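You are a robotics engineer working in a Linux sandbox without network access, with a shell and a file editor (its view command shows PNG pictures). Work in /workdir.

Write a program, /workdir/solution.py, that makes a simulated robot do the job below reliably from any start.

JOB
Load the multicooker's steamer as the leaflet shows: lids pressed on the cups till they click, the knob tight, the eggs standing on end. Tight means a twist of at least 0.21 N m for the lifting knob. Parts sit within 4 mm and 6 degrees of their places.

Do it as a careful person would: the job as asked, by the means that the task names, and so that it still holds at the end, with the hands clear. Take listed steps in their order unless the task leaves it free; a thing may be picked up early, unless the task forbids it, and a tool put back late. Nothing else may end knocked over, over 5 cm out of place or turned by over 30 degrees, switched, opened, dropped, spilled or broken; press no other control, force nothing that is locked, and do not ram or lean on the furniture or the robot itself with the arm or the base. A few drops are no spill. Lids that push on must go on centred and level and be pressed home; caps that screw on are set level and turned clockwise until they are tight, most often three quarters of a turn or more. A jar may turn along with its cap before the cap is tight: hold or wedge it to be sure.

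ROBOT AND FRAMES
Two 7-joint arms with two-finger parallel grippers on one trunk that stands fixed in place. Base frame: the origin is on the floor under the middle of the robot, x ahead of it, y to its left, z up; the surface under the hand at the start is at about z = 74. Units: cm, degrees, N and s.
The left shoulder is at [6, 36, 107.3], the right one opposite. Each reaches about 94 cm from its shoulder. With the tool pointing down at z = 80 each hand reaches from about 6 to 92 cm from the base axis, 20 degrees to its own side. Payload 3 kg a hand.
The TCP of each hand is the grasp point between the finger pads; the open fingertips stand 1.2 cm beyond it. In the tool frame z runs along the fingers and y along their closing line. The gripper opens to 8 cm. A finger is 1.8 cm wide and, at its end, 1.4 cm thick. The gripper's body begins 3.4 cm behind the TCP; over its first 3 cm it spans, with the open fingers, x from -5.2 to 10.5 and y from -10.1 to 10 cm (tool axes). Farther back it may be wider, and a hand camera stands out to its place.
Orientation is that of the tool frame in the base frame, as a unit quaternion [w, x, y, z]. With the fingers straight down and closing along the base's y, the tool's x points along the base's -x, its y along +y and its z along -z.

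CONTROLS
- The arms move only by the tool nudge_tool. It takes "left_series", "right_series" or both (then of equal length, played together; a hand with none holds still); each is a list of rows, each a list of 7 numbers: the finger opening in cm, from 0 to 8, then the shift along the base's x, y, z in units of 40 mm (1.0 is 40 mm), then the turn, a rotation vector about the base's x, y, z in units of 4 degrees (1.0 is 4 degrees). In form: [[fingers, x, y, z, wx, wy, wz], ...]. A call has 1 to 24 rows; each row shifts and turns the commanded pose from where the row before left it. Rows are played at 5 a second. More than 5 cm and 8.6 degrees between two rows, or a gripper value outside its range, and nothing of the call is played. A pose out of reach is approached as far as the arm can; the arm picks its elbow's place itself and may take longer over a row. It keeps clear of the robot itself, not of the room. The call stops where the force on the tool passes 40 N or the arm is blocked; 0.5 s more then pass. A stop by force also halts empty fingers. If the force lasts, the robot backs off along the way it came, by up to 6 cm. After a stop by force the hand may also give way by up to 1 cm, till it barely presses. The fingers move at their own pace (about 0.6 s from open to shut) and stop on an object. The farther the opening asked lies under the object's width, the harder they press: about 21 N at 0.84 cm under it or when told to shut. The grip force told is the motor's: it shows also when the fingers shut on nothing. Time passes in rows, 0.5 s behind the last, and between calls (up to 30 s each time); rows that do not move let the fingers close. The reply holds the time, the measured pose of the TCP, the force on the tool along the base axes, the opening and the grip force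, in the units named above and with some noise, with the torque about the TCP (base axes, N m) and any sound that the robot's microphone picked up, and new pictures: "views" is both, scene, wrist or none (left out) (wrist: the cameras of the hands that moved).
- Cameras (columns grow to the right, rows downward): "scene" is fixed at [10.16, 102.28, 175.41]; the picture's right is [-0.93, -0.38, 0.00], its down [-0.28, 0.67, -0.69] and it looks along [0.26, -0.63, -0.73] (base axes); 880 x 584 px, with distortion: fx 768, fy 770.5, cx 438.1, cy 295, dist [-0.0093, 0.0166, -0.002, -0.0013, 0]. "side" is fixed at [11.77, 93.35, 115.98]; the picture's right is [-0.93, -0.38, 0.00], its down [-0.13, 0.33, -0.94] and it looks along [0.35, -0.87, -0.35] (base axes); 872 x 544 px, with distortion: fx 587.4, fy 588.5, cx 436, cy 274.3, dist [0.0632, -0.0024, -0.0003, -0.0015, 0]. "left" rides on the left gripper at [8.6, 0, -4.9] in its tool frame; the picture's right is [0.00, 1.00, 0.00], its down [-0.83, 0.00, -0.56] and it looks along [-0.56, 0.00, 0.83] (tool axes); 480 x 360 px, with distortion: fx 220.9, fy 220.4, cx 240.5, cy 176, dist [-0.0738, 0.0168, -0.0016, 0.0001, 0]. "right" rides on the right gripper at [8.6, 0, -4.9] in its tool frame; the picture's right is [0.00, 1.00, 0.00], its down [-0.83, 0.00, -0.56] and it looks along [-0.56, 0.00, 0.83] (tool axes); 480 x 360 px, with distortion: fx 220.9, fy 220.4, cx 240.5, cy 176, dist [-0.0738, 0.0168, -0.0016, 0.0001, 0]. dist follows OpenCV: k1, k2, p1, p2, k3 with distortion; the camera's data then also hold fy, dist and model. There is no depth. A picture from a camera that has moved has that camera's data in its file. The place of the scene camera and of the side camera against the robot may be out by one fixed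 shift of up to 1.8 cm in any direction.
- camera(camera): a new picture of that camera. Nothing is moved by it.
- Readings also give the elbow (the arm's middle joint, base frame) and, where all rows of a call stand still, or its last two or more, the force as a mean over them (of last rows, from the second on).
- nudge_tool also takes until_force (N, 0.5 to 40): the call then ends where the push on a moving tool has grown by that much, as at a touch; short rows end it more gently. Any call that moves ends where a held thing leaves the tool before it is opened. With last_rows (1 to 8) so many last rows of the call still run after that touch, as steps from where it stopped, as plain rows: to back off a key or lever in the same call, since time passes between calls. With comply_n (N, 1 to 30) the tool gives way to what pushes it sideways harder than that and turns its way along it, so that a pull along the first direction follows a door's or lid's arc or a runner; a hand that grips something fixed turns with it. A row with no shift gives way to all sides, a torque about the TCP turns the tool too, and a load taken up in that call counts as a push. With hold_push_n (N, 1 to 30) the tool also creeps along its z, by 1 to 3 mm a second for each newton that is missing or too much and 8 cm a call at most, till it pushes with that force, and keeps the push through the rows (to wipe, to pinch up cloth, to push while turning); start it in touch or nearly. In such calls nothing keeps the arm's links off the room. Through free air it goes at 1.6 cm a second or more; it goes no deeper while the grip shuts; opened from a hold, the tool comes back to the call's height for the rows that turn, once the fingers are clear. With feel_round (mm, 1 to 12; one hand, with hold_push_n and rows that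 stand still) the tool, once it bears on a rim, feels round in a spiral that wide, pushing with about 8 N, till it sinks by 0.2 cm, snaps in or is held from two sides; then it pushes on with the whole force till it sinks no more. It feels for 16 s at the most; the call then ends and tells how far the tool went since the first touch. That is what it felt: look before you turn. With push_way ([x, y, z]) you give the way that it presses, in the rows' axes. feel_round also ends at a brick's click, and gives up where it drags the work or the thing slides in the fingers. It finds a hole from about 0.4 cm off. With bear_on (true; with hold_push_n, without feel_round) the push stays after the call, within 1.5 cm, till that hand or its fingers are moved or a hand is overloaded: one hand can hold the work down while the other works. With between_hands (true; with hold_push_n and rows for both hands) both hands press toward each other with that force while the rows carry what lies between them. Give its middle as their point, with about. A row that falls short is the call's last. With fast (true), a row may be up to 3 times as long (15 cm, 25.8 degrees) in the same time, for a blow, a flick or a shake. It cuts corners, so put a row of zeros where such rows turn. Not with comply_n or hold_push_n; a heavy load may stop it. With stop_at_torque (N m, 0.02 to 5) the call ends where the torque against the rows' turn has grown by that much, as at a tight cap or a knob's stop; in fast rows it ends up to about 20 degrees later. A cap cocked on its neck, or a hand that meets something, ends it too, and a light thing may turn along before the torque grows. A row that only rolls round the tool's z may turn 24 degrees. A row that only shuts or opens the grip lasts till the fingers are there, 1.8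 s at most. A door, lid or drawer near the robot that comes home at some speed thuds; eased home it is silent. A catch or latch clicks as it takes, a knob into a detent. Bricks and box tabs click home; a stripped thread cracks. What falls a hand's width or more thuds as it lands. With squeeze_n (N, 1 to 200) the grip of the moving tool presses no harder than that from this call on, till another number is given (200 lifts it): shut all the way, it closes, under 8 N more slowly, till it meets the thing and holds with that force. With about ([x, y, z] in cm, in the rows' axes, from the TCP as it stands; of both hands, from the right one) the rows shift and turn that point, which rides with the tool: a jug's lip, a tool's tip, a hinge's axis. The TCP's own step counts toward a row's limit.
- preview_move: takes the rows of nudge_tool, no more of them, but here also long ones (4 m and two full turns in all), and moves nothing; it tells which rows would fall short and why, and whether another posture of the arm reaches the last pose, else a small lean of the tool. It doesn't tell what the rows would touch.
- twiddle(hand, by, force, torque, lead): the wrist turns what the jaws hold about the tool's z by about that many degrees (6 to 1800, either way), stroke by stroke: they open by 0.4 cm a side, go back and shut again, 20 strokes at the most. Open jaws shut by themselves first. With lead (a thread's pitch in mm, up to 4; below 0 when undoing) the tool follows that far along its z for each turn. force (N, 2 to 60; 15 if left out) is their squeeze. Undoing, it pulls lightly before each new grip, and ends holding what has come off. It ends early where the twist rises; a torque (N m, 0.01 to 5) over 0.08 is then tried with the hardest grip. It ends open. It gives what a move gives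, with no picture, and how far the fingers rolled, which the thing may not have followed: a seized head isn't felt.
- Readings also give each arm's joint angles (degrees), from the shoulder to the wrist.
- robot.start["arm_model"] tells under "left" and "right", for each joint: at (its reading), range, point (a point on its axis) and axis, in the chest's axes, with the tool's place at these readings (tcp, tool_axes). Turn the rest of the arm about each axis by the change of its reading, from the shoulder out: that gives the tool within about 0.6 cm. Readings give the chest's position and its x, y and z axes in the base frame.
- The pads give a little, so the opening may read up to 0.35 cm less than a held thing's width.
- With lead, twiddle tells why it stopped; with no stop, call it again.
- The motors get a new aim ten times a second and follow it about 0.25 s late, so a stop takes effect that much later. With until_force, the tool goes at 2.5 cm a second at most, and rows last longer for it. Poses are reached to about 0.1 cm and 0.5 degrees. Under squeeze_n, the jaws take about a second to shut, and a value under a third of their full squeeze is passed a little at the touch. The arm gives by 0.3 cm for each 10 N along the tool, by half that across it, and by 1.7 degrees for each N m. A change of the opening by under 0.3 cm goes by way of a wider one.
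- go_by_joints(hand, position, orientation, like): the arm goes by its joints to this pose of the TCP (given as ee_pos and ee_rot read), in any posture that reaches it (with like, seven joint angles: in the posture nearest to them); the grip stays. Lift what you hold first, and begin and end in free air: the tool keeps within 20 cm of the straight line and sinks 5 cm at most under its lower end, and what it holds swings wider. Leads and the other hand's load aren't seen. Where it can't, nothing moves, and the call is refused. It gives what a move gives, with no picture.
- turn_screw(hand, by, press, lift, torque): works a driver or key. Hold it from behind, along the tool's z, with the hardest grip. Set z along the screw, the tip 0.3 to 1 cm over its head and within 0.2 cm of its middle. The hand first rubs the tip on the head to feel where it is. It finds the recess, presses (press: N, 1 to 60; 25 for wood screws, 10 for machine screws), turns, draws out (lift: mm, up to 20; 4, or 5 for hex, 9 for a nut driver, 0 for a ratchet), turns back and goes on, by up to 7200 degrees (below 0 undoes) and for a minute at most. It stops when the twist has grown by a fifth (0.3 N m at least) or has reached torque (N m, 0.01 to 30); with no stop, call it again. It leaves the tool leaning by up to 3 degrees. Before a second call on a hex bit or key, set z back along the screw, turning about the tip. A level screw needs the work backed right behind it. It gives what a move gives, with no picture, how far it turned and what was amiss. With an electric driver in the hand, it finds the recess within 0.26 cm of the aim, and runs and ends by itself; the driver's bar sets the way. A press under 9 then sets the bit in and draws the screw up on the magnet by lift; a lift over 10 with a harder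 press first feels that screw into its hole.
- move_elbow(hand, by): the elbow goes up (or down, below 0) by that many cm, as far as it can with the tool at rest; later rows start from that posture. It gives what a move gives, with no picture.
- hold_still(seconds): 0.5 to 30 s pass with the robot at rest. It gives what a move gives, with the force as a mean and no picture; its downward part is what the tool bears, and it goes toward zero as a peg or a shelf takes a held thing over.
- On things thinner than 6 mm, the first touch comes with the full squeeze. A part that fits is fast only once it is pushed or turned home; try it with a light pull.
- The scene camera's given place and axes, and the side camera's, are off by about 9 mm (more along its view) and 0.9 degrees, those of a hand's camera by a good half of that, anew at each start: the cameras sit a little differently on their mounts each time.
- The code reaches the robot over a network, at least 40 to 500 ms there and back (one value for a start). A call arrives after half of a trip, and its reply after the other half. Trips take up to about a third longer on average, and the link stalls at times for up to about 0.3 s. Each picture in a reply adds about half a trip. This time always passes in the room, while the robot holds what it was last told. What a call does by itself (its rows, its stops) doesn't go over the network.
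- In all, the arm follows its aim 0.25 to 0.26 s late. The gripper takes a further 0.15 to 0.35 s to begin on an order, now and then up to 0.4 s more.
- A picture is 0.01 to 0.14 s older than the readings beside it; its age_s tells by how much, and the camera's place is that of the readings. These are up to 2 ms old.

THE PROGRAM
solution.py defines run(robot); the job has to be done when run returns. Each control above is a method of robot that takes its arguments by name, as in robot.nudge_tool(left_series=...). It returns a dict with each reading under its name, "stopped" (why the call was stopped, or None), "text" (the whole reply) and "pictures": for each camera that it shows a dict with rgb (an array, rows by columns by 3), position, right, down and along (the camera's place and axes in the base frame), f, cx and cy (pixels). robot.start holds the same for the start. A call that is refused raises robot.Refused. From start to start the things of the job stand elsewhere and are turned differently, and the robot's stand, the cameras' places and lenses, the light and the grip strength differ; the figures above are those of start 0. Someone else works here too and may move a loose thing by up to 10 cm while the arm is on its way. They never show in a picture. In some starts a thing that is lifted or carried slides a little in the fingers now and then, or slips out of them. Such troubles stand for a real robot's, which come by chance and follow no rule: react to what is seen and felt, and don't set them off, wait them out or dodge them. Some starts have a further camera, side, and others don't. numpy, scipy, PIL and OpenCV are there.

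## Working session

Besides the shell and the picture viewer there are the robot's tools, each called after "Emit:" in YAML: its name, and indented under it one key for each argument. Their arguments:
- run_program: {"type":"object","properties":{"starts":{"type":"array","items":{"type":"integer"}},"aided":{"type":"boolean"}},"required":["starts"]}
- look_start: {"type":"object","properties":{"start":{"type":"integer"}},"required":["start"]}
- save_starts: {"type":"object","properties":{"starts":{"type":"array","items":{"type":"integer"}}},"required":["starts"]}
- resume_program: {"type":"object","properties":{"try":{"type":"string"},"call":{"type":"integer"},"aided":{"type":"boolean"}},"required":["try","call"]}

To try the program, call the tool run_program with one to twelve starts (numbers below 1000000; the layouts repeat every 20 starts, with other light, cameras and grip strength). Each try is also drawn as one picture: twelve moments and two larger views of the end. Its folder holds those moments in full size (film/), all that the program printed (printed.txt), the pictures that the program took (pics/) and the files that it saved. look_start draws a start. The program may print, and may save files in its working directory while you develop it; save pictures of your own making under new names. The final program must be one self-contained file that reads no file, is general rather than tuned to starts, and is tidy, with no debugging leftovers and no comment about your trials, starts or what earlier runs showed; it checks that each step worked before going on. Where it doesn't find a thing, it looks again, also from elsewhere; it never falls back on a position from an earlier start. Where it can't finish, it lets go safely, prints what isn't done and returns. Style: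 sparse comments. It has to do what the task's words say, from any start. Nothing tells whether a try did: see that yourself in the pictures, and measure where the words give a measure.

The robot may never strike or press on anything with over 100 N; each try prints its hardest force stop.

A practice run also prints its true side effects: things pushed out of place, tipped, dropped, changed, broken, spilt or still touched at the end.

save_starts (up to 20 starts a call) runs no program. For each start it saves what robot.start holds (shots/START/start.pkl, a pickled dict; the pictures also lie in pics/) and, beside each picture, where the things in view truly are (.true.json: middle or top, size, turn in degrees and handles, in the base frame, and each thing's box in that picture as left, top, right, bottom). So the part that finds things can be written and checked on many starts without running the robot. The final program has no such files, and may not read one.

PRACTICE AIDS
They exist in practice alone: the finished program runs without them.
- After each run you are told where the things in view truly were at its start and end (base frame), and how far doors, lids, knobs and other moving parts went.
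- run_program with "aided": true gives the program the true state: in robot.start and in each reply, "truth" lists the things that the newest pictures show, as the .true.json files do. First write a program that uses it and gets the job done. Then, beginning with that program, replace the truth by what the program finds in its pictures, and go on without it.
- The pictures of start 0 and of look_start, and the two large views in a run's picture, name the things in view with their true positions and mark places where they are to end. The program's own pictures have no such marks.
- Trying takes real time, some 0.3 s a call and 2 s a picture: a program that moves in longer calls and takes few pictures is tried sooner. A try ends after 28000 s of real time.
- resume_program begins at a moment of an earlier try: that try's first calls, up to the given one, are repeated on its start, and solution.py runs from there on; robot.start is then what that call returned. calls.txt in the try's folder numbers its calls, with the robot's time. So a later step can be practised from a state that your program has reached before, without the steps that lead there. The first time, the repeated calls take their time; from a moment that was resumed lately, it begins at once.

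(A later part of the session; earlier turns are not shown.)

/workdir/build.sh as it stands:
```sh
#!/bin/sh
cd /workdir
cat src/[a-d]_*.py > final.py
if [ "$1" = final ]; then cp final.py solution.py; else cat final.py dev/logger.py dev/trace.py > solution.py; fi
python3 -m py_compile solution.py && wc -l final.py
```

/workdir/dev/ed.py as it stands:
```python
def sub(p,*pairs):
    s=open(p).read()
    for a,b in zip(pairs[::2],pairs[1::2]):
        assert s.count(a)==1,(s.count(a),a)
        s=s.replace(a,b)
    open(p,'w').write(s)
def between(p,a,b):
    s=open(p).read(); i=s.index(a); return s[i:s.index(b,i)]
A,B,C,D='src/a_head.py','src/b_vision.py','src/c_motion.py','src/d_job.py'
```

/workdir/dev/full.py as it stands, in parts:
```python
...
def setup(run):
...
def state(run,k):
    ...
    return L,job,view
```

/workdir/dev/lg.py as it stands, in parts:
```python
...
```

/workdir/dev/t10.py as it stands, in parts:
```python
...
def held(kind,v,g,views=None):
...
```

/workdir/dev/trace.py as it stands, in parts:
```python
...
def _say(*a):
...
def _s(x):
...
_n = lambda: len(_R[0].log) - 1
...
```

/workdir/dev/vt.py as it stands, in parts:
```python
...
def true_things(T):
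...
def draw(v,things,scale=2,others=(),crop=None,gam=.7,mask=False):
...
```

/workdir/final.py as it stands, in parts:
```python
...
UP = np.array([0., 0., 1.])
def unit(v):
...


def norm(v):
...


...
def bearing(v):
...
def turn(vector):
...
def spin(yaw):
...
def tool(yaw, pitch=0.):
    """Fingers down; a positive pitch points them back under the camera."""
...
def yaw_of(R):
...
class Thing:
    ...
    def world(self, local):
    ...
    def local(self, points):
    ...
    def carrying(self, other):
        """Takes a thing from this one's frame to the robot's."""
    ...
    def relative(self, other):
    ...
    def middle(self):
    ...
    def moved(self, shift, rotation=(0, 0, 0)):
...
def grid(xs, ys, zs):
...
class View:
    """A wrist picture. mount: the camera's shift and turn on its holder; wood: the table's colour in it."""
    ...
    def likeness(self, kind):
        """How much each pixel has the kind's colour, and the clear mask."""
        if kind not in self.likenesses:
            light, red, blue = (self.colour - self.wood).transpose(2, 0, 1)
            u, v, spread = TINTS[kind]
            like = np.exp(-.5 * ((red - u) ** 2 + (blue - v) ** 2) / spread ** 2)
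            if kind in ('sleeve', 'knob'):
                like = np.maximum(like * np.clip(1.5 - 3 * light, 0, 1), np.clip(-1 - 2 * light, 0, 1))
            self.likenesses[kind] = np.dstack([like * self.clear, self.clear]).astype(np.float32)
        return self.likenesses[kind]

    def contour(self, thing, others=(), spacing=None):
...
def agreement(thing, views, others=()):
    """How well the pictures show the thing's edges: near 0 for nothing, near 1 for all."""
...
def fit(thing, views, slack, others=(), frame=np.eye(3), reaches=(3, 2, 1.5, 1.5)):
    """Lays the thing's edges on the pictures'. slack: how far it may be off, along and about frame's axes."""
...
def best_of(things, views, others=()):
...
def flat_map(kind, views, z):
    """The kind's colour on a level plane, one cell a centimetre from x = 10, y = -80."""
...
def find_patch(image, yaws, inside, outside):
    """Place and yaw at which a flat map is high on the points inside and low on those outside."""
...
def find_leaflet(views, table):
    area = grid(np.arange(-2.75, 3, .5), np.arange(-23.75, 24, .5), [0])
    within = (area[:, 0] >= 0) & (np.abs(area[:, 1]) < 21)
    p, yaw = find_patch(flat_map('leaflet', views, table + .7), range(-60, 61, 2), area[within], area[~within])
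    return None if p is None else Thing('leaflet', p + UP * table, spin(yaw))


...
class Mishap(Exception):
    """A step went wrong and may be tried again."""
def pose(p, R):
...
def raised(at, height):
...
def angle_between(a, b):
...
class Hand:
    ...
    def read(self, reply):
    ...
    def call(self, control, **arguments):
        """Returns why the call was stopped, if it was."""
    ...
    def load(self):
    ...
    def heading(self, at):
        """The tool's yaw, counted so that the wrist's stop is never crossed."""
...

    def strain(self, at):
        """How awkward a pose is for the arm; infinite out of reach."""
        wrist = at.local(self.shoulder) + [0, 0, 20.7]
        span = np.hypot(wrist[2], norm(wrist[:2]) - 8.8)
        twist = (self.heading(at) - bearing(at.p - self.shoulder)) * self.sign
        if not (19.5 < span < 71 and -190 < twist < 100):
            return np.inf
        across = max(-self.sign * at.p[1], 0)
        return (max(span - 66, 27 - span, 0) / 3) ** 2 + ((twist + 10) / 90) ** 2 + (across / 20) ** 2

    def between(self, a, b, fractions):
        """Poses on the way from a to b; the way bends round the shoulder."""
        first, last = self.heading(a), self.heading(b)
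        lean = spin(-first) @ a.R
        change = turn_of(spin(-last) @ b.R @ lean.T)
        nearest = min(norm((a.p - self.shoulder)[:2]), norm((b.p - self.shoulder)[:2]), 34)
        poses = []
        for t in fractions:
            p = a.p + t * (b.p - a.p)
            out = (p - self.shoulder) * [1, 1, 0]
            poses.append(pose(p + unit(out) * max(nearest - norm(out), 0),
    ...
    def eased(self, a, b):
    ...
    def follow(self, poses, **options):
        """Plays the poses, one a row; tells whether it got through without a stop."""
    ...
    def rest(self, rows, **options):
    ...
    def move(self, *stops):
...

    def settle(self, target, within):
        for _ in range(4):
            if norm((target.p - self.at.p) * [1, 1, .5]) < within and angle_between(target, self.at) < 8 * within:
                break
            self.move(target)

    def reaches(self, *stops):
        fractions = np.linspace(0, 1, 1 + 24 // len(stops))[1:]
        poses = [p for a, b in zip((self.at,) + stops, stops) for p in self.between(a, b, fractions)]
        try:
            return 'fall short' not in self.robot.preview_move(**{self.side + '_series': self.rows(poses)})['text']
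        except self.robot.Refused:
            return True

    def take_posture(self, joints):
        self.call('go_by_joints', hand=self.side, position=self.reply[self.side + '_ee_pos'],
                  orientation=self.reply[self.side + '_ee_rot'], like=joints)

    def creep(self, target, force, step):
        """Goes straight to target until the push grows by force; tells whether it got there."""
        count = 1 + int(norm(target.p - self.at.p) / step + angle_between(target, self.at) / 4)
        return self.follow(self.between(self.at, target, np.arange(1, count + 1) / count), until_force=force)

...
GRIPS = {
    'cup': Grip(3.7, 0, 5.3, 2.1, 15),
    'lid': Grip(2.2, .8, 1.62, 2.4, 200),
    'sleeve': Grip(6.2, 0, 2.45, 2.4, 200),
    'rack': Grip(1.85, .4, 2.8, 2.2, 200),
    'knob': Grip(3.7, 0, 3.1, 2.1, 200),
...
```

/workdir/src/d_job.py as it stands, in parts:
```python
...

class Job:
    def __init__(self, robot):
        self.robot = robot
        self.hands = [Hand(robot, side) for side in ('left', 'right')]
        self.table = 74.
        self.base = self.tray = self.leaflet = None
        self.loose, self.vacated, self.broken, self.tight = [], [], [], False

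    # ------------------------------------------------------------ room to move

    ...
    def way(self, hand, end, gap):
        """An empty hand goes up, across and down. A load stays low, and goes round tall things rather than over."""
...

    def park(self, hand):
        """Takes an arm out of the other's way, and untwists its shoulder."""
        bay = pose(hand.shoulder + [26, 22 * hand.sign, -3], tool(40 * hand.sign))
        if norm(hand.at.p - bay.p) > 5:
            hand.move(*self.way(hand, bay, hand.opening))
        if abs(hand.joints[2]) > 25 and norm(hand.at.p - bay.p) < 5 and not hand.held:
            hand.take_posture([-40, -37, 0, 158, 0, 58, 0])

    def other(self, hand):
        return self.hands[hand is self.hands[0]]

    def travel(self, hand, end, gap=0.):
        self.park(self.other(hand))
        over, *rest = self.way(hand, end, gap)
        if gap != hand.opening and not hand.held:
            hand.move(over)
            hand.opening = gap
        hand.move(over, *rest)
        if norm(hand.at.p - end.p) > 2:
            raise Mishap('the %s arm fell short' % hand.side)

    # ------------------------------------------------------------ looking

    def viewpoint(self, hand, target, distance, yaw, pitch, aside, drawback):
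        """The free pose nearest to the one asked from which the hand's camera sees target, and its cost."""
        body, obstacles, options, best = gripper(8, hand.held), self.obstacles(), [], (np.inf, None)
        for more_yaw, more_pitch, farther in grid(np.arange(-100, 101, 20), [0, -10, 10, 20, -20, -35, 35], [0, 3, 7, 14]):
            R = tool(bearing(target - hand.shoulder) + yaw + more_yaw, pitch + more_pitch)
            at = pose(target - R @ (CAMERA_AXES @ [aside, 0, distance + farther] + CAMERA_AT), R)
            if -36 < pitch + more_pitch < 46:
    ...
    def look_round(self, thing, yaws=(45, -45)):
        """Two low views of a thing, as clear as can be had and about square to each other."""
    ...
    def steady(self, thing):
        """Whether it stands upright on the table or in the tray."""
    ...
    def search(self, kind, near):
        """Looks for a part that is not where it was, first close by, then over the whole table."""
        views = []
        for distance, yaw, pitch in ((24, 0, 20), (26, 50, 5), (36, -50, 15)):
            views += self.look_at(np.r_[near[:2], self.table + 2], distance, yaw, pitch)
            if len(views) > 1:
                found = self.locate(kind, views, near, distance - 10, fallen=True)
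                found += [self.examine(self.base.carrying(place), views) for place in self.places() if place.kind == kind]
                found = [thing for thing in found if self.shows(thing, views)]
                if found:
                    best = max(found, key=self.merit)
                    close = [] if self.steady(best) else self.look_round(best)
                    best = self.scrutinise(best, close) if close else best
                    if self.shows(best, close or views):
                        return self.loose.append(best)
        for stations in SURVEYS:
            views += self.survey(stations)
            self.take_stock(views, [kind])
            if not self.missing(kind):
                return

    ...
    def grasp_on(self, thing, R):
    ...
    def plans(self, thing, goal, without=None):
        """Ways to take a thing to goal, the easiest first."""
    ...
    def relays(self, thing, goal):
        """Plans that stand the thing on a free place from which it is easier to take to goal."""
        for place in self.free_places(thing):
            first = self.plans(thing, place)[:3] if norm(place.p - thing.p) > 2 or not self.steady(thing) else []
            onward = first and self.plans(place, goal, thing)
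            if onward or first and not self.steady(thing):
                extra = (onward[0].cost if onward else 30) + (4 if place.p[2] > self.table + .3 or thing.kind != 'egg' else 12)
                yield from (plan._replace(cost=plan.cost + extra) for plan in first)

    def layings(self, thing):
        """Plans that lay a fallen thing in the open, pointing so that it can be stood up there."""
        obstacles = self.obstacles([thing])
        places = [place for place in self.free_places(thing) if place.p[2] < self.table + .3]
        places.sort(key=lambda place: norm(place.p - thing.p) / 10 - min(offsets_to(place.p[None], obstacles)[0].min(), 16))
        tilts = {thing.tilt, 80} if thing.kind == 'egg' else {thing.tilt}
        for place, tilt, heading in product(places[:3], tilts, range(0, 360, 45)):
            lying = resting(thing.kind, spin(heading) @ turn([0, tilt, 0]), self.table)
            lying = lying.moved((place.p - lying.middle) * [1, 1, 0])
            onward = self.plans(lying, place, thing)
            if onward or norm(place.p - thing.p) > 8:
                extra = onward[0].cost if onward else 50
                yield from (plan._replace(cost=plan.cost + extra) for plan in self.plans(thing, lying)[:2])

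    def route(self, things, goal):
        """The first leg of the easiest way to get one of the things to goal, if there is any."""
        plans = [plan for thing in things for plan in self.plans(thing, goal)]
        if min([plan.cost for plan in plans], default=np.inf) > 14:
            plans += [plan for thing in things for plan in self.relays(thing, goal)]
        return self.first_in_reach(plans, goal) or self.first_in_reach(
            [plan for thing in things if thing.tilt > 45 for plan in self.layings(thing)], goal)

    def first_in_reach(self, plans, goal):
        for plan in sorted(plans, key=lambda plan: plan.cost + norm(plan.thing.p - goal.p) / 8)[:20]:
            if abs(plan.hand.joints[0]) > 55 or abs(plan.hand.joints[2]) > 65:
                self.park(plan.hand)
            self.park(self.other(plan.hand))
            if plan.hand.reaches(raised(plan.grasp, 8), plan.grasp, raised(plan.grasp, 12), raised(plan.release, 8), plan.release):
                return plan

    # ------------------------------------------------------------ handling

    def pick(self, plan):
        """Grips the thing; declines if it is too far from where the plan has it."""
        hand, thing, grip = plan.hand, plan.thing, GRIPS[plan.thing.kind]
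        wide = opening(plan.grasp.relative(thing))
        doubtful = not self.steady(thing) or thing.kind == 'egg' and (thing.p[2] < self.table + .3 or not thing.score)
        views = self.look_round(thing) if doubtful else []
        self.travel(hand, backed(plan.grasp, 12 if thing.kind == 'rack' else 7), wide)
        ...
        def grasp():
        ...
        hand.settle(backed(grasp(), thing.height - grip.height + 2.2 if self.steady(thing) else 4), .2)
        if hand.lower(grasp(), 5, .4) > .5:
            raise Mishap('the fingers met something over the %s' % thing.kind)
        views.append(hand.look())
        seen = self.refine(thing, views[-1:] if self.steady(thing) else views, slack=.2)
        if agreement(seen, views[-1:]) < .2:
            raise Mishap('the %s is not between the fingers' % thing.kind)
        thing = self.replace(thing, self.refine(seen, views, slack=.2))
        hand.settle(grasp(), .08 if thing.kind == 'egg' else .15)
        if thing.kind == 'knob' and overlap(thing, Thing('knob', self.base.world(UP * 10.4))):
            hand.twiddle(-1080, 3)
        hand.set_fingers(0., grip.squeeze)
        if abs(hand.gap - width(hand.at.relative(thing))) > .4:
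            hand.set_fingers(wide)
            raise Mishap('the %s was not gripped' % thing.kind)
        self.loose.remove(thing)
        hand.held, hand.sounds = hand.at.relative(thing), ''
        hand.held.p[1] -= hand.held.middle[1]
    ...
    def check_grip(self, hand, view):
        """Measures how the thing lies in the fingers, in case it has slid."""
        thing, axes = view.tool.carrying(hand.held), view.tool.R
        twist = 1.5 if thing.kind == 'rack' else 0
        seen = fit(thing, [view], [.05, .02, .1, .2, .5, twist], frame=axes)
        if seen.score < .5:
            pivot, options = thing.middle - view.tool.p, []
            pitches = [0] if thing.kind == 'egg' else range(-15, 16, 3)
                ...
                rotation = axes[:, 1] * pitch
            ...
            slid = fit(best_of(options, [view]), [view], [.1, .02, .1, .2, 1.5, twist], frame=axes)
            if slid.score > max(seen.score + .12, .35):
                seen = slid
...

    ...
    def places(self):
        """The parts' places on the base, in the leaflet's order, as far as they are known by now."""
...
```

```bash
cd /workdir && cat > /tmp/e.py <<'E'
exec(open('dev/ed.py').read())
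sub(B, '''                like = np.maximum(like * np.clip(1.5 - 3 * light, 0, 1), np.clip(-1 - 2 * light, 0, 1))
''','''                like = np.maximum(like * np.clip(1.5 - 3 * light, 0, 1), np.clip(-1 - 2 * light, 0, 1))
            if kind == 'leaflet':
                like *= np.clip(.5 + 2 * light, 0, 1)
''',
'''    p, yaw = find_patch(flat_map('leaflet', views, table + .7), range(-60, 61, 2), area[within], area[~within])
''','''    behind = flat_map('leaflet', views, table + .7) * (np.arange(10, 121) > 45)[:, None]
    p, yaw = find_patch(behind, range(-60, 61, 2), area[within], area[~within])
''')
sub(C, between(C,'    def strain(self, at):','    def between('), '''    def strain(self, at):
        """How awkward a pose is for the arm; infinite out of reach."""
        inward = at.local(self.shoulder) * [1, 1, 0]
        wrist = at.world(8.8 * unit(inward) - 20.7 * UP) - self.shoulder
        span, twist = norm(wrist), (self.heading(at) - bearing(at.p - self.shoulder)) * self.sign
        if not (19.5 < span < 71 and -190 < twist < 100):
            return np.inf
        droop = np.arccos((span ** 2 + 39.3 ** 2 - 32.7 ** 2) / (2 * 39.3 * span)) - np.arcsin(wrist[2] / span)
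        ahead, aside, up = at.R[:, 2] @ spin(bearing(wrist)) @ turn([0, np.degrees(droop) + 12, 0])
        bend = bearing([ahead, -up])
        # With the tool nearly in line with the forearm, a small lean to the side flips the wrist.
        flip = max(12 - bend, 0) * min(1.5 * abs(aside), .25) + max(-bend, 0) / 15
        across = max(-self.sign * at.p[1], 0)
        return (max(span - 66, 27 - span, 0) / 3) ** 2 + ((twist + 10) / 90) ** 2 + (across / 20) ** 2 + flip ** 2

    @property
    def wound_up(self):
        return abs(self.joints[2]) > 65 or abs(self.joints[4]) > 75

''',
between(C,'    def settle(','    def reaches('),'''    def settle(self, target, within):
        """Corrects the pose, but not against resistance."""
        for _ in range(4):
            if norm((target.p - self.at.p) * [1, 1, .5]) < within and angle_between(target, self.at) < 8 * within:
                break
            if not self.follow(self.eased(self.at, target) + [target], until_force=8):
                break

''',
between(C,'    def take_posture(','    def creep('),'''    def unwind(self):
        """Returns to a plain posture, with the tool where it is."""
        azimuth = bearing(self.at.p - self.shoulder)
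        self.call('go_by_joints', hand=self.side, position=self.reply[self.side + '_ee_pos'],
                  orientation=self.reply[self.side + '_ee_rot'],
                  like=[self.sign * -azimuth, -30, 0, 155, 0, 55, self.sign * (self.heading(self.at) - azimuth)])

''')
E
python3 /tmp/e.py; python3 - <<'E'
exec(open('dev/full.py').read())
L=load('runs/023_start28')
n=0
for k,(nm,kw,o,t) in enumerate(L):
    if nm=='go_by_joints':
        s=kw['hand']; w,x,y,z=o[s+'_ee_rot']; at=pose(o[s+'_ee_pos'],Rotation.from_quat([x,y,z,w]).as_matrix())
        print(k,s,_s(at),np.round(o[s+'_joint angles']),o['clock']-L[k-1][2].get('clock',0))
for k in (0,31,40,60):
  for s in ('left','right'):
    o=L[k][2]
    if s+'_ee_rot' in o:
        w,x,y,z=o[s+'_ee_rot']; at=pose(o[s+'_ee_pos'],Rotation.from_quat([x,y,z,w]).as_matrix()); print(k,s,_s(at),round(bearing(at.p-[6,36 if s=='left' else -36,0])),np.round(o[s+'_joint angles']))
E
```

```text
104 left <32 58 104 y40 p0> [-40. -36.  -0. 157.  -0.  59.   0.] 2.6999999999999886
162 right <32 -58 104 y-40 p0> [-40. -36.  -1. 157.  -0.  59.   0.] 1.8000000000000114
268 right <32 -58 104 y-40 p-0> [-40. -36.  -0. 157.  -1.  59.   0.] 2.6000000000000227
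320 right <32 -58 104 y-40 p-0> [-40. -36.  -0. 157.  -0.  59.   0.] 2.3999999999998636
345 right <32 -58 104 y-40 p-0> [-40. -36.   0. 157.  -0.  59.   0.] 2.400000000000091
474 left <32 58 104 y40 p0> [-40. -36.  -0. 157.  -0.  59.   0.] 1.6000000000001364
0 left <55 16 103 y0 p0> -22 [ 16.   0.   6. 124.   0.  55.  22.]
0 right <60 -33 107 y0 p0> 3 [  2.  -0.   1. 119.   0.  62.   3.]
31 left <38 -2 85 y-57 p0> -50 [ 36.  15.  13. 137.  -6.  29.  -2.]
31 right <32 -58 104 y-40 p0> -40 [-29. -37. -10. 157.  -7.  59.   6.]
40 left <59 -1 82 y-59 p0> -35 [ 27.  37.   8. 105.  -8.  38. -19.]
40 right <32 -58 104 y-40 p0> -40 [-29. -36. -10. 157.  -7.  59.   6.]
60 left <59 7 78 y-100 p0> -29 [ 14.  37.  15. 114. -17.  31. -59.]
60 right <32 -58 104 y-40 p0> -40 [-29. -36. -10. 157.  -7.  59.   6.]
```

```bash
cd /workdir && cat > /tmp/e.py <<'E'
exec(open('dev/ed.py').read())
sub(D, between(D,'    def park(self, hand):','    def other('), '''    def unwind(self, hand):
        hand.move(raised(hand.at, max(self.table + 29 - hand.at.p[2], 0)))
        if hand.at.p[2] > self.table + 20:
            hand.unwind()

    def park(self, hand):
        """Takes an arm out of the other's way, into a plain posture."""
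        bay = pose(hand.shoulder + [26, 22 * hand.sign, -3], tool(40 * hand.sign))
        for _ in range(3):
            if norm(hand.at.p - bay.p) > 5:
                hand.move(*self.way(hand, bay, hand.opening))
            if norm(hand.at.p - bay.p) > 5 or hand.wound_up or abs(hand.joints[2]) > 25:
                self.unwind(hand)
            if norm(hand.at.p - bay.p) < 5:
                return
        raise Mishap('the %s arm could not get out of the way' % hand.side)

''',
between(D,'    def travel(self','    # ------------------------------------------------------------ looking'),'''    def travel(self, hand, end, gap=0.):
        self.park(self.other(hand))
        if hand.wound_up and not hand.held:
            self.park(hand)
        over, *rest = self.way(hand, end, gap)
        if gap != hand.opening and not hand.held:
            hand.move(over)
            hand.opening = gap
        hand.move(over, *rest)
        if norm(hand.at.p - end.p) > 1.5:
            if hand.held and hand.wound_up:
                self.unwind(hand)
            raise Mishap('the %s arm fell short' % hand.side)

''',
between(D,'    def route(self','    # ------------------------------------------------------------ handling'),'''    def route(self, things, goal):
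        """The first leg of the easiest way to get one of the things to goal, if there is any."""
        direct = [plan for thing in things for plan in self.plans(thing, goal)]
        return (self.first_in_reach([plan for plan in direct if plan.cost <= 14], goal)
                or self.first_in_reach([plan for plan in direct if plan.cost > 14]
                                       + [plan for thing in things for plan in self.relays(thing, goal)], goal)
                or self.first_in_reach([plan for thing in things if thing.tilt > 45 for plan in self.layings(thing)], goal))

    def first_in_reach(self, plans, goal):
        for plan in sorted(plans, key=lambda plan: plan.cost + norm(plan.thing.p - goal.p) / 8)[:20]:
            if plan.hand.wound_up:
                self.park(plan.hand)
            self.park(self.other(plan.hand))
            if plan.hand.reaches(raised(plan.grasp, 8), plan.grasp, raised(plan.grasp, 12), raised(plan.release, 8), plan.release):
                return plan

''',
'''                    close = [] if self.steady(best) else self.look_round(best)
''','''                    close = [] if self.steady(best) and kind != 'egg' else self.look_round(best)
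''',
'''        hand.settle(grasp(), .08 if thing.kind == 'egg' else .15)
''','''        hand.settle(pose(grasp().p, grasp().R if self.steady(thing) else hand.at.R), .08 if thing.kind == 'egg' else .15)
''',
between(D,'            pivot, options = ','            if slid.score >'),'''            shifts = grid([0, -.2, .2], [0], np.arange(-.2, 2.6 if thing.kind == 'egg' else 1.9, .1))
            options = [thing.moved(axes[:, 0] * across - UP * down) for across, _, down in shifts]
            slid = fit(best_of(options, [view]), [view], [.1, .02, .1, .2, 1.5, twist], frame=axes)
''')
E
python3 /tmp/e.py && sed -i "s/_wrap(Hand, 'take_posture'.*/_wrap(Hand, 'unwind', lambda s, a, r: s.side)/" dev/trace.py && grep -n "take_posture\|unwind" dev/*.py | cut -c1-140; ./build.sh; cat > dev/t38.py <<'E'
exec(open('dev/full.py').read())
L,job,view=state('runs/023_start23',100)
hand=job.hands[0]
k=96; w,x,y,z=L[k][2]['left_ee_rot']; at=pose(L[k][2]['left_ee_pos'],Rotation.from_quat([x,y,z,w]).as_matrix())
cup=[t for t in job.loose if t.kind=='cup'][0]
hand.held=at.relative(cup); hand.held.p[1]-=hand.held.middle[1]; print(_s(hand.held))
v=view(100); before=v.tool.carrying(hand.held)
job.check_grip(hand,v); now=v.tool.carrying(hand.held); print(_s(hand.held),_s(now))
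T=min([t for t in true_things(L[100][2]['truth']) if t.kind=='cup'],key=lambda t:norm(t.p-now.p)); print(_s(T),now.middle-T.middle,T.middle-before.middle, agreement(now,[v]),agreement(T,[v]))
from PIL import Image
Image.fromarray(np.hstack([draw(v,[t],2,crop=(T.middle,250)) for t in (before,now,T)])).save('view/e38.png')
for run in sorted(glob.glob('runs/02[123]_*')):
    L,job,view=setup(run)
    V=[View(o,h.side,h.mount,h.wood) for n,kw,o,tg in L[1:8] if len(o['pictures'])==2 for h in job.hands]
    l=find_leaflet(V,74); print(run[5:],l and (l.p[:2],round(yaw_of(l.R))),end='; ')
E
python3 dev/t38.py
```

```text
dev/trace.py:81:_wrap(Hand, 'unwind', lambda s, a, r: s.side)
1563 final.py
cup[-1.62 0.00 3.37] t158.0
cup[-2.39 0.01 4.95] t157.6 cup[42.93 7.05 76.43] t0.4
cup[42.96 6.99 76.50] t1.0 [-0.06  0.07 -0.07] [ 0.05 -0.17 -1.69] 0.48363580273343115 0.3964125233695499
021_start10 (array([85., -3.]), -2); 021_start12 (array([95., 18.]), -2); 021_start13 (array([ 70., -11.]), -2); 021_start15 (array([85., 21.]), -2); 022_start10 (array([85., -3.]), -2); 022_start12 (array([95., 18.]), -2); 022_start13 (array([ 70., -11.]), -2); 022_start15 (array([85., 22.]), -4); 023_start20 (array([71., 11.]), -2); 023_start21 (array([71., 11.]), 2); 023_start22 (array([76.,  9.]), -4); 023_start23 (array([64.,  5.]), -6); 023_start24 (array([81., -6.]), -2); 023_start25 (array([67., 18.]), -2); 023_start26 (array([77., 23.]), -2); 023_start27 (array([71.,  6.]), -4); 023_start28 (array([70., -3.]), -2); 023_start29 (array([69.,  4.]), 2); 023_start34 (array([74., -3.]), -4); 023_start36 (array([74.,  4.]), -2); 
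```

View /workdir/view/e38.png

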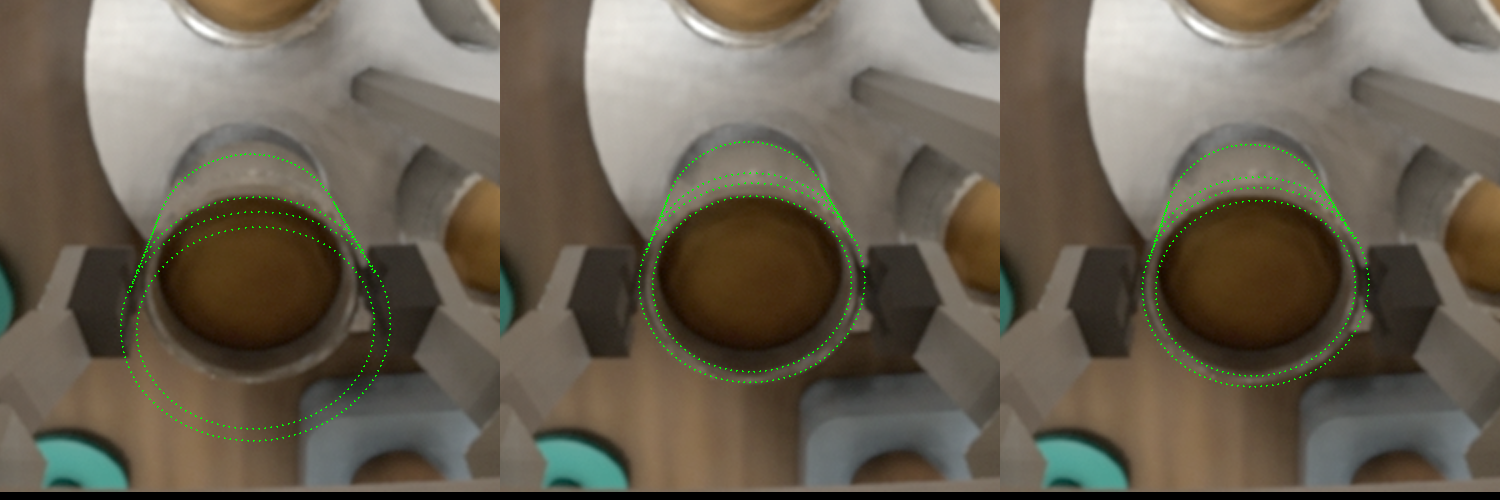

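```bash
cd /workdir && cat > /tmp/e.py <<'E'
exec(open('dev/ed.py').read())
sub(D,'''            if norm(hand.at.p - bay.p) > 5 or hand.wound_up or abs(hand.joints[2]) > 25:
''','''            if norm(hand.at.p - bay.p) > 5 or not hand.held and (hand.wound_up or abs(hand.joints[2]) > 25):
''')
E
python3 /tmp/e.py; ./build.sh; python3 - <<'E'
exec(open('dev/full.py').read())
for run,k in (('runs/023_start29',230),('runs/023_start25',217)):
    L,job,view=state(run,k)
    goal=job.base.carrying(job.places()[0]); knob=[t for t in job.loose if t.kind=='knob'][0]
    t0=time.time()
    print([_s(p) for p in job.plans(knob,goal)])
    R=sorted(job.relays(knob,goal),key=lambda p:p.cost); print(len(R),time.time()-t0); print('\n'.join(_s(p) for p in R[:5]))
E
cat dev/plan.py; (for n in 10 13; do python3 dev/plan.py - $n & done; wait)
```

```text
1563 final.py
['Plan(4.1 left knob grasp<26 -38 78 y-80 p0> release<55 0 88 y-42 p0>)']
30 2.7536685466766357
Plan(8.1 left knob grasp<26 -38 78 y-80 p0> release<30 6 78 y-60 p0>)
Plan(8.1 left knob grasp<26 -38 78 y-80 p0> release<53 26 78 y-20 p0>)
Plan(8.1 left knob grasp<26 -38 78 y-80 p0> release<38 5 78 y-50 p0>)
Plan(8.2 left knob grasp<26 -38 78 y-80 p0> release<32 -5 78 y-70 p0>)
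Plan(8.2 left knob grasp<26 -38 78 y-80 p0> release<41 42 78 y0 p0>)
['Plan(3.3 left knob grasp<27 -36 78 y-80 p0> release<48 5 88 y-51 p0>)']
27 4.121237516403198
Plan(7.3 left knob grasp<27 -36 78 y-80 p0> release<52 42 78 y0 p0>)
Plan(7.4 left knob grasp<27 -36 78 y-80 p0> release<29 -3 78 y-70 p0>)
Plan(7.7 left knob grasp<27 -36 78 y-80 p0> release<33 -12 78 y-70 p0>)
Plan(8.1 left knob grasp<27 -36 78 y-80 p-8> release<52 42 78 y10 p-8>)
Plan(8.1 left knob grasp<27 -36 78 y-80 p-8> release<29 -3 78 y-60 p-8>)
exec(open('dev/full.py').read())
import pickle,json
def layout(n):
    st=pickle.load(open('shots/%d/start.pkl'%n,'rb')); job=Job(Fake(st))
    T=[]
    for f in glob.glob('shots/%d/pics/*.true.json'%n)+glob.glob('shots/%d/*.true.json'%n):
        d=json.load(open(f)); T+=d if isinstance(d,list) else d['things']
    eggs=[]
    for t in true_things(T):
        if t.kind=='base': job.base=Thing('base',[*t.p[:2],74],t.R)
        elif not any(overlap(t,u) for u in job.loose):
            job.loose.append(t if t.tilt>20 else Thing(t.kind,[*t.p[:2],74.67 if t.p[2]>74.4 else 74],t.R))
    E=[t for t in job.loose if t.kind=='egg' and t.p[2]>74.4 and t.tilt<20]
    R=E[0].R
    for Q in (R,R@spin(90)):
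        q=np.array([e.p for e in E])@Q
        if np.ptp(q[:,0])>10: job.tray=Thing('tray',Q@[(q[:,0].max()+q[:,0].min())/2,(q[:,1].max()+q[:,1].min())/2,74],Q)
    job.park=lambda h:None
    return job
def simulate(job,only='egg'):
    out=[]
    for _ in range(40):
        if not job.places(): break
        place=job.places()[0]; things=[t for t in job.loose if t.kind==place.kind]
        if not things or only and place.kind!=only:
            if things: job.loose.remove(things[0]); job.vacated.append(things[0])
            job.base.load.append(place); continue
        goal=job.base.carrying(place); t0=time.time()
        p=job.route(things,goal)
        if not p: out.append('%s NONE'%place.kind); job.base.load.append(place); continue
        job.loose.remove(p.thing)
        if job.steady(p.thing): job.vacated.append(p.thing)
        pit=lambda a:round(np.degrees(np.arcsin(a.R[2,0])))
        out.append('%s%s%.0f(%d,%d)'%('' if p.goal is goal else '>',p.hand.side[0],p.cost,pit(p.grasp),pit(p.release)))
        if p.goal is goal: job.base.load.append(place)
        else: job.loose.append(Thing(p.goal.kind,p.goal.p,p.goal.R))
    return out
if __name__=='__main__' and len(sys.argv)>2:
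    for n in map(int,sys.argv[2:]):
        job=layout(n); t0=time.time(); print(n,job.base.p[:2],*simulate(job,sys.argv[1].strip('-')),'%.0fs'%(time.time()-t0),flush=True)
10 [70.9 12.7] l0(0,0) l1(0,0) l1(0,0) l2(0,0) l3(0,0) l3(0,0) l3(0,0) l2(0,0) l1(0,0) l5(0,0) l8(-15,-15) r10(-22,-22) r7(-15,-15) r4(-8,-8) >r22(55,-25) r12(0,0) 35s
13 [33.5 -7.4] r1(0,0) l2(0,0) r2(0,0) l1(0,0) r3(0,0) l4(0,0) l6(0,0) r2(0,0) l2(0,0) r4(0,0) r4(0,0) l5(0,0) r5(0,0) l5(0,0) r12(0,0) 42s
```

```bash
cd /workdir && cat > /tmp/e.py <<'E'
exec(open('dev/ed.py').read())
sub(C,'''        return (max(span - 66, 27 - span, 0) / 3) ** 2 + ((twist + 10) / 90) ** 2 + (across / 20) ** 2 + flip ** 2
''','''        return (max(span - 66, 27 - span, 0) / 3) ** 2 + ((twist + 10) / 90) ** 2 + (across / 20) ** 3 + flip ** 2
''')
sub(D,'''            first = self.plans(thing, place)[:3] if norm(place.p - thing.p) > 2 or not self.steady(thing) else []
''','''            first = few(self.plans(thing, place), 2) if norm(place.p - thing.p) > 2 or not self.steady(thing) else []
''',
'''for plan in self.plans(thing, lying)[:2])''','''for plan in few(self.plans(thing, lying), 1))''',
'''        for plan in sorted(plans, key=lambda plan: plan.cost + norm(plan.thing.p - goal.p) / 8)[:20]:
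''','''        for plan in few(sorted(plans, key=lambda plan: plan.cost + norm(plan.thing.p - goal.p) / 8), 10):
''',
'''class Job:
''','''def few(plans, count):
    """The first plans of each hand."""
    return [plan for k, plan in enumerate(plans) if sum(other.hand is plan.hand for other in plans[:k]) < count]


class Job:
''')
E
python3 /tmp/e.py; ./build.sh; python3 - <<'E'
exec(open('dev/full.py').read())
for run,k in (('runs/023_start29',230),('runs/023_start25',217)):
    L,job,view=state(run,k)
    goal=job.base.carrying(job.places()[0]); knob=[t for t in job.loose if t.kind=='knob'][0]
    print([_s(p) for p in job.plans(knob,goal)])
    R=sorted(job.relays(knob,goal),key=lambda p:p.cost); print('\n'.join(_s(p) for p in few(R,2)))
    for pitch in (15,22,30,38,45): print(pitch,min(max(job.hands[1].strain(job.grasp_on(knob,tool(y,pitch))),job.hands[1].strain(raised(job.grasp_on(knob,tool(y,pitch)),11))) for y in range(0,360,10)))
E
```

```text
1568 final.py
['Plan(7.2 left knob grasp<26 -38 78 y-80 p0> release<55 0 88 y-42 p0>)']
Plan(9.3 right knob grasp<26 -38 78 y0 p30> release<32 -5 78 y60 p30>)
Plan(9.4 right knob grasp<26 -38 78 y0 p30> release<36 -18 78 y40 p30>)
Plan(11.2 left knob grasp<26 -38 78 y-80 p0> release<30 6 78 y-60 p0>)
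Plan(11.2 left knob grasp<26 -38 78 y-80 p0> release<53 26 78 y-20 p0>)
15 inf
22 4.723211060183658
30 1.336138305215883
38 0.03129982654466866
45 0.0022965967878253108
['Plan(5.9 left knob grasp<27 -36 78 y-80 p0> release<48 5 88 y-51 p0>)']
Plan(8.8 right knob grasp<27 -36 78 y0 p30> release<33 -12 78 y50 p30>)
Plan(8.8 right knob grasp<27 -36 78 y0 p30> release<29 -3 78 y60 p30>)
Plan(9.9 left knob grasp<27 -36 78 y-80 p0> release<52 42 78 y0 p0>)
Plan(9.9 left knob grasp<27 -36 78 y-80 p0> release<29 -3 78 y-70 p0>)
15 inf
22 3.5409434294271662
30 0.7487865589309106
38 1.1073103956381695e-05
45 1.1073103956381695e-05
```

```bash
cd /workdir && cat dev/logger.py; cat > dev/drop.py <<'E'


# dev only: lets things fall on purpose, to practise the recoveries
_DROP = {'cup': .1, 'lid': .3, 'sleeve': .5, 'rack': .4, 'knob': .6, 'egg': .15}
_rng = [None]; _drops = [0]
_move0 = Hand.move
def _move(self, *stops):
    if _rng[0] is None: _rng[0] = np.random.default_rng(int(abs(self.robot.start['left_ee_pos'][0] * 1e4 + self.robot.start['right_ee_pos'][1] * 77700)))
    poses = [p for a, b in zip((self.at,) + stops, stops) for p in self.eased(a, b)] if self.held else []
    if len(poses) > 20 and _drops[0] < 4 and _rng[0].random() < _DROP[self.held.kind]:
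        _drops[0] += 1; kind = self.held.kind; _DROP[kind] *= .3
        k = int(_rng[0].integers(4, len(poses) - 3))
        cut = (k - 3) % 24
        if k - 3 - cut: self.follow(poses[:k - 3 - cut])
        if cut > 18: self.follow(poses[k - 3 - cut:k - 8]); cut = 5
        rows = self.rows(poses[k - 3 - cut:k + 1])
        for r in rows[-4:]: r[0] = min(self.gap + .7, 8.)
        self.dropped, self.held = self.load(), None
        self.call('nudge_tool', **{self.side + '_series': rows})
        self.dropped = self.at.carrying(self.dropped and pose(self.dropped.p, self.dropped.R).relative(self.dropped)) if 0 else Thing(kind, self.at.p - UP * GRIPS[kind].height)
        self.rest(3)
        _say('%d FORCED DROP %s %d/%d heard %s' % (_n(), _s(self.dropped), k, len(poses), self.sounds))
        raise Mishap('the %s slipped out of the fingers (forced)' % kind)
    return _move0(self, *stops)
Hand.move = _move
E
cat final.py dev/logger.py dev/trace.py dev/drop.py > solution.py && python3 -m py_compile solution.py
```

```text
import pickle as _pickle, traceback as _tb
class _Log:
    Refused = None
    def __init__(s, robot):
        s._r = robot; s.log = []; s.start = robot.start; s.Refused = robot.Refused
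        s._keep('start', {}, robot.start)
    def _keep(s, name, kw, o):
        o = dict(o); o.pop('arm_model', None)
        o['pictures'] = {k: dict(v, rgb=None, png=cv2.imencode('.png', np.ascontiguousarray(v['rgb']))[1].tobytes()) for k, v in (o.get('pictures') or {}).items()}
        s.log.append((name, kw, o, globals().get('_TAG', [''])[0]))
    def __getattr__(s, name):
        f = getattr(s._r, name)
        def g(**kw):
            o = f(**kw); s._keep(name, kw, o); return o
        return g
_TAG = ['']
_run = run
def run(robot):
    r = _Log(robot)
    try:
        _run(r)
    except Exception:
        print(_tb.format_exc())
    finally:
        _pickle.dump(r.log, open('log.pkl', 'wb'))
```

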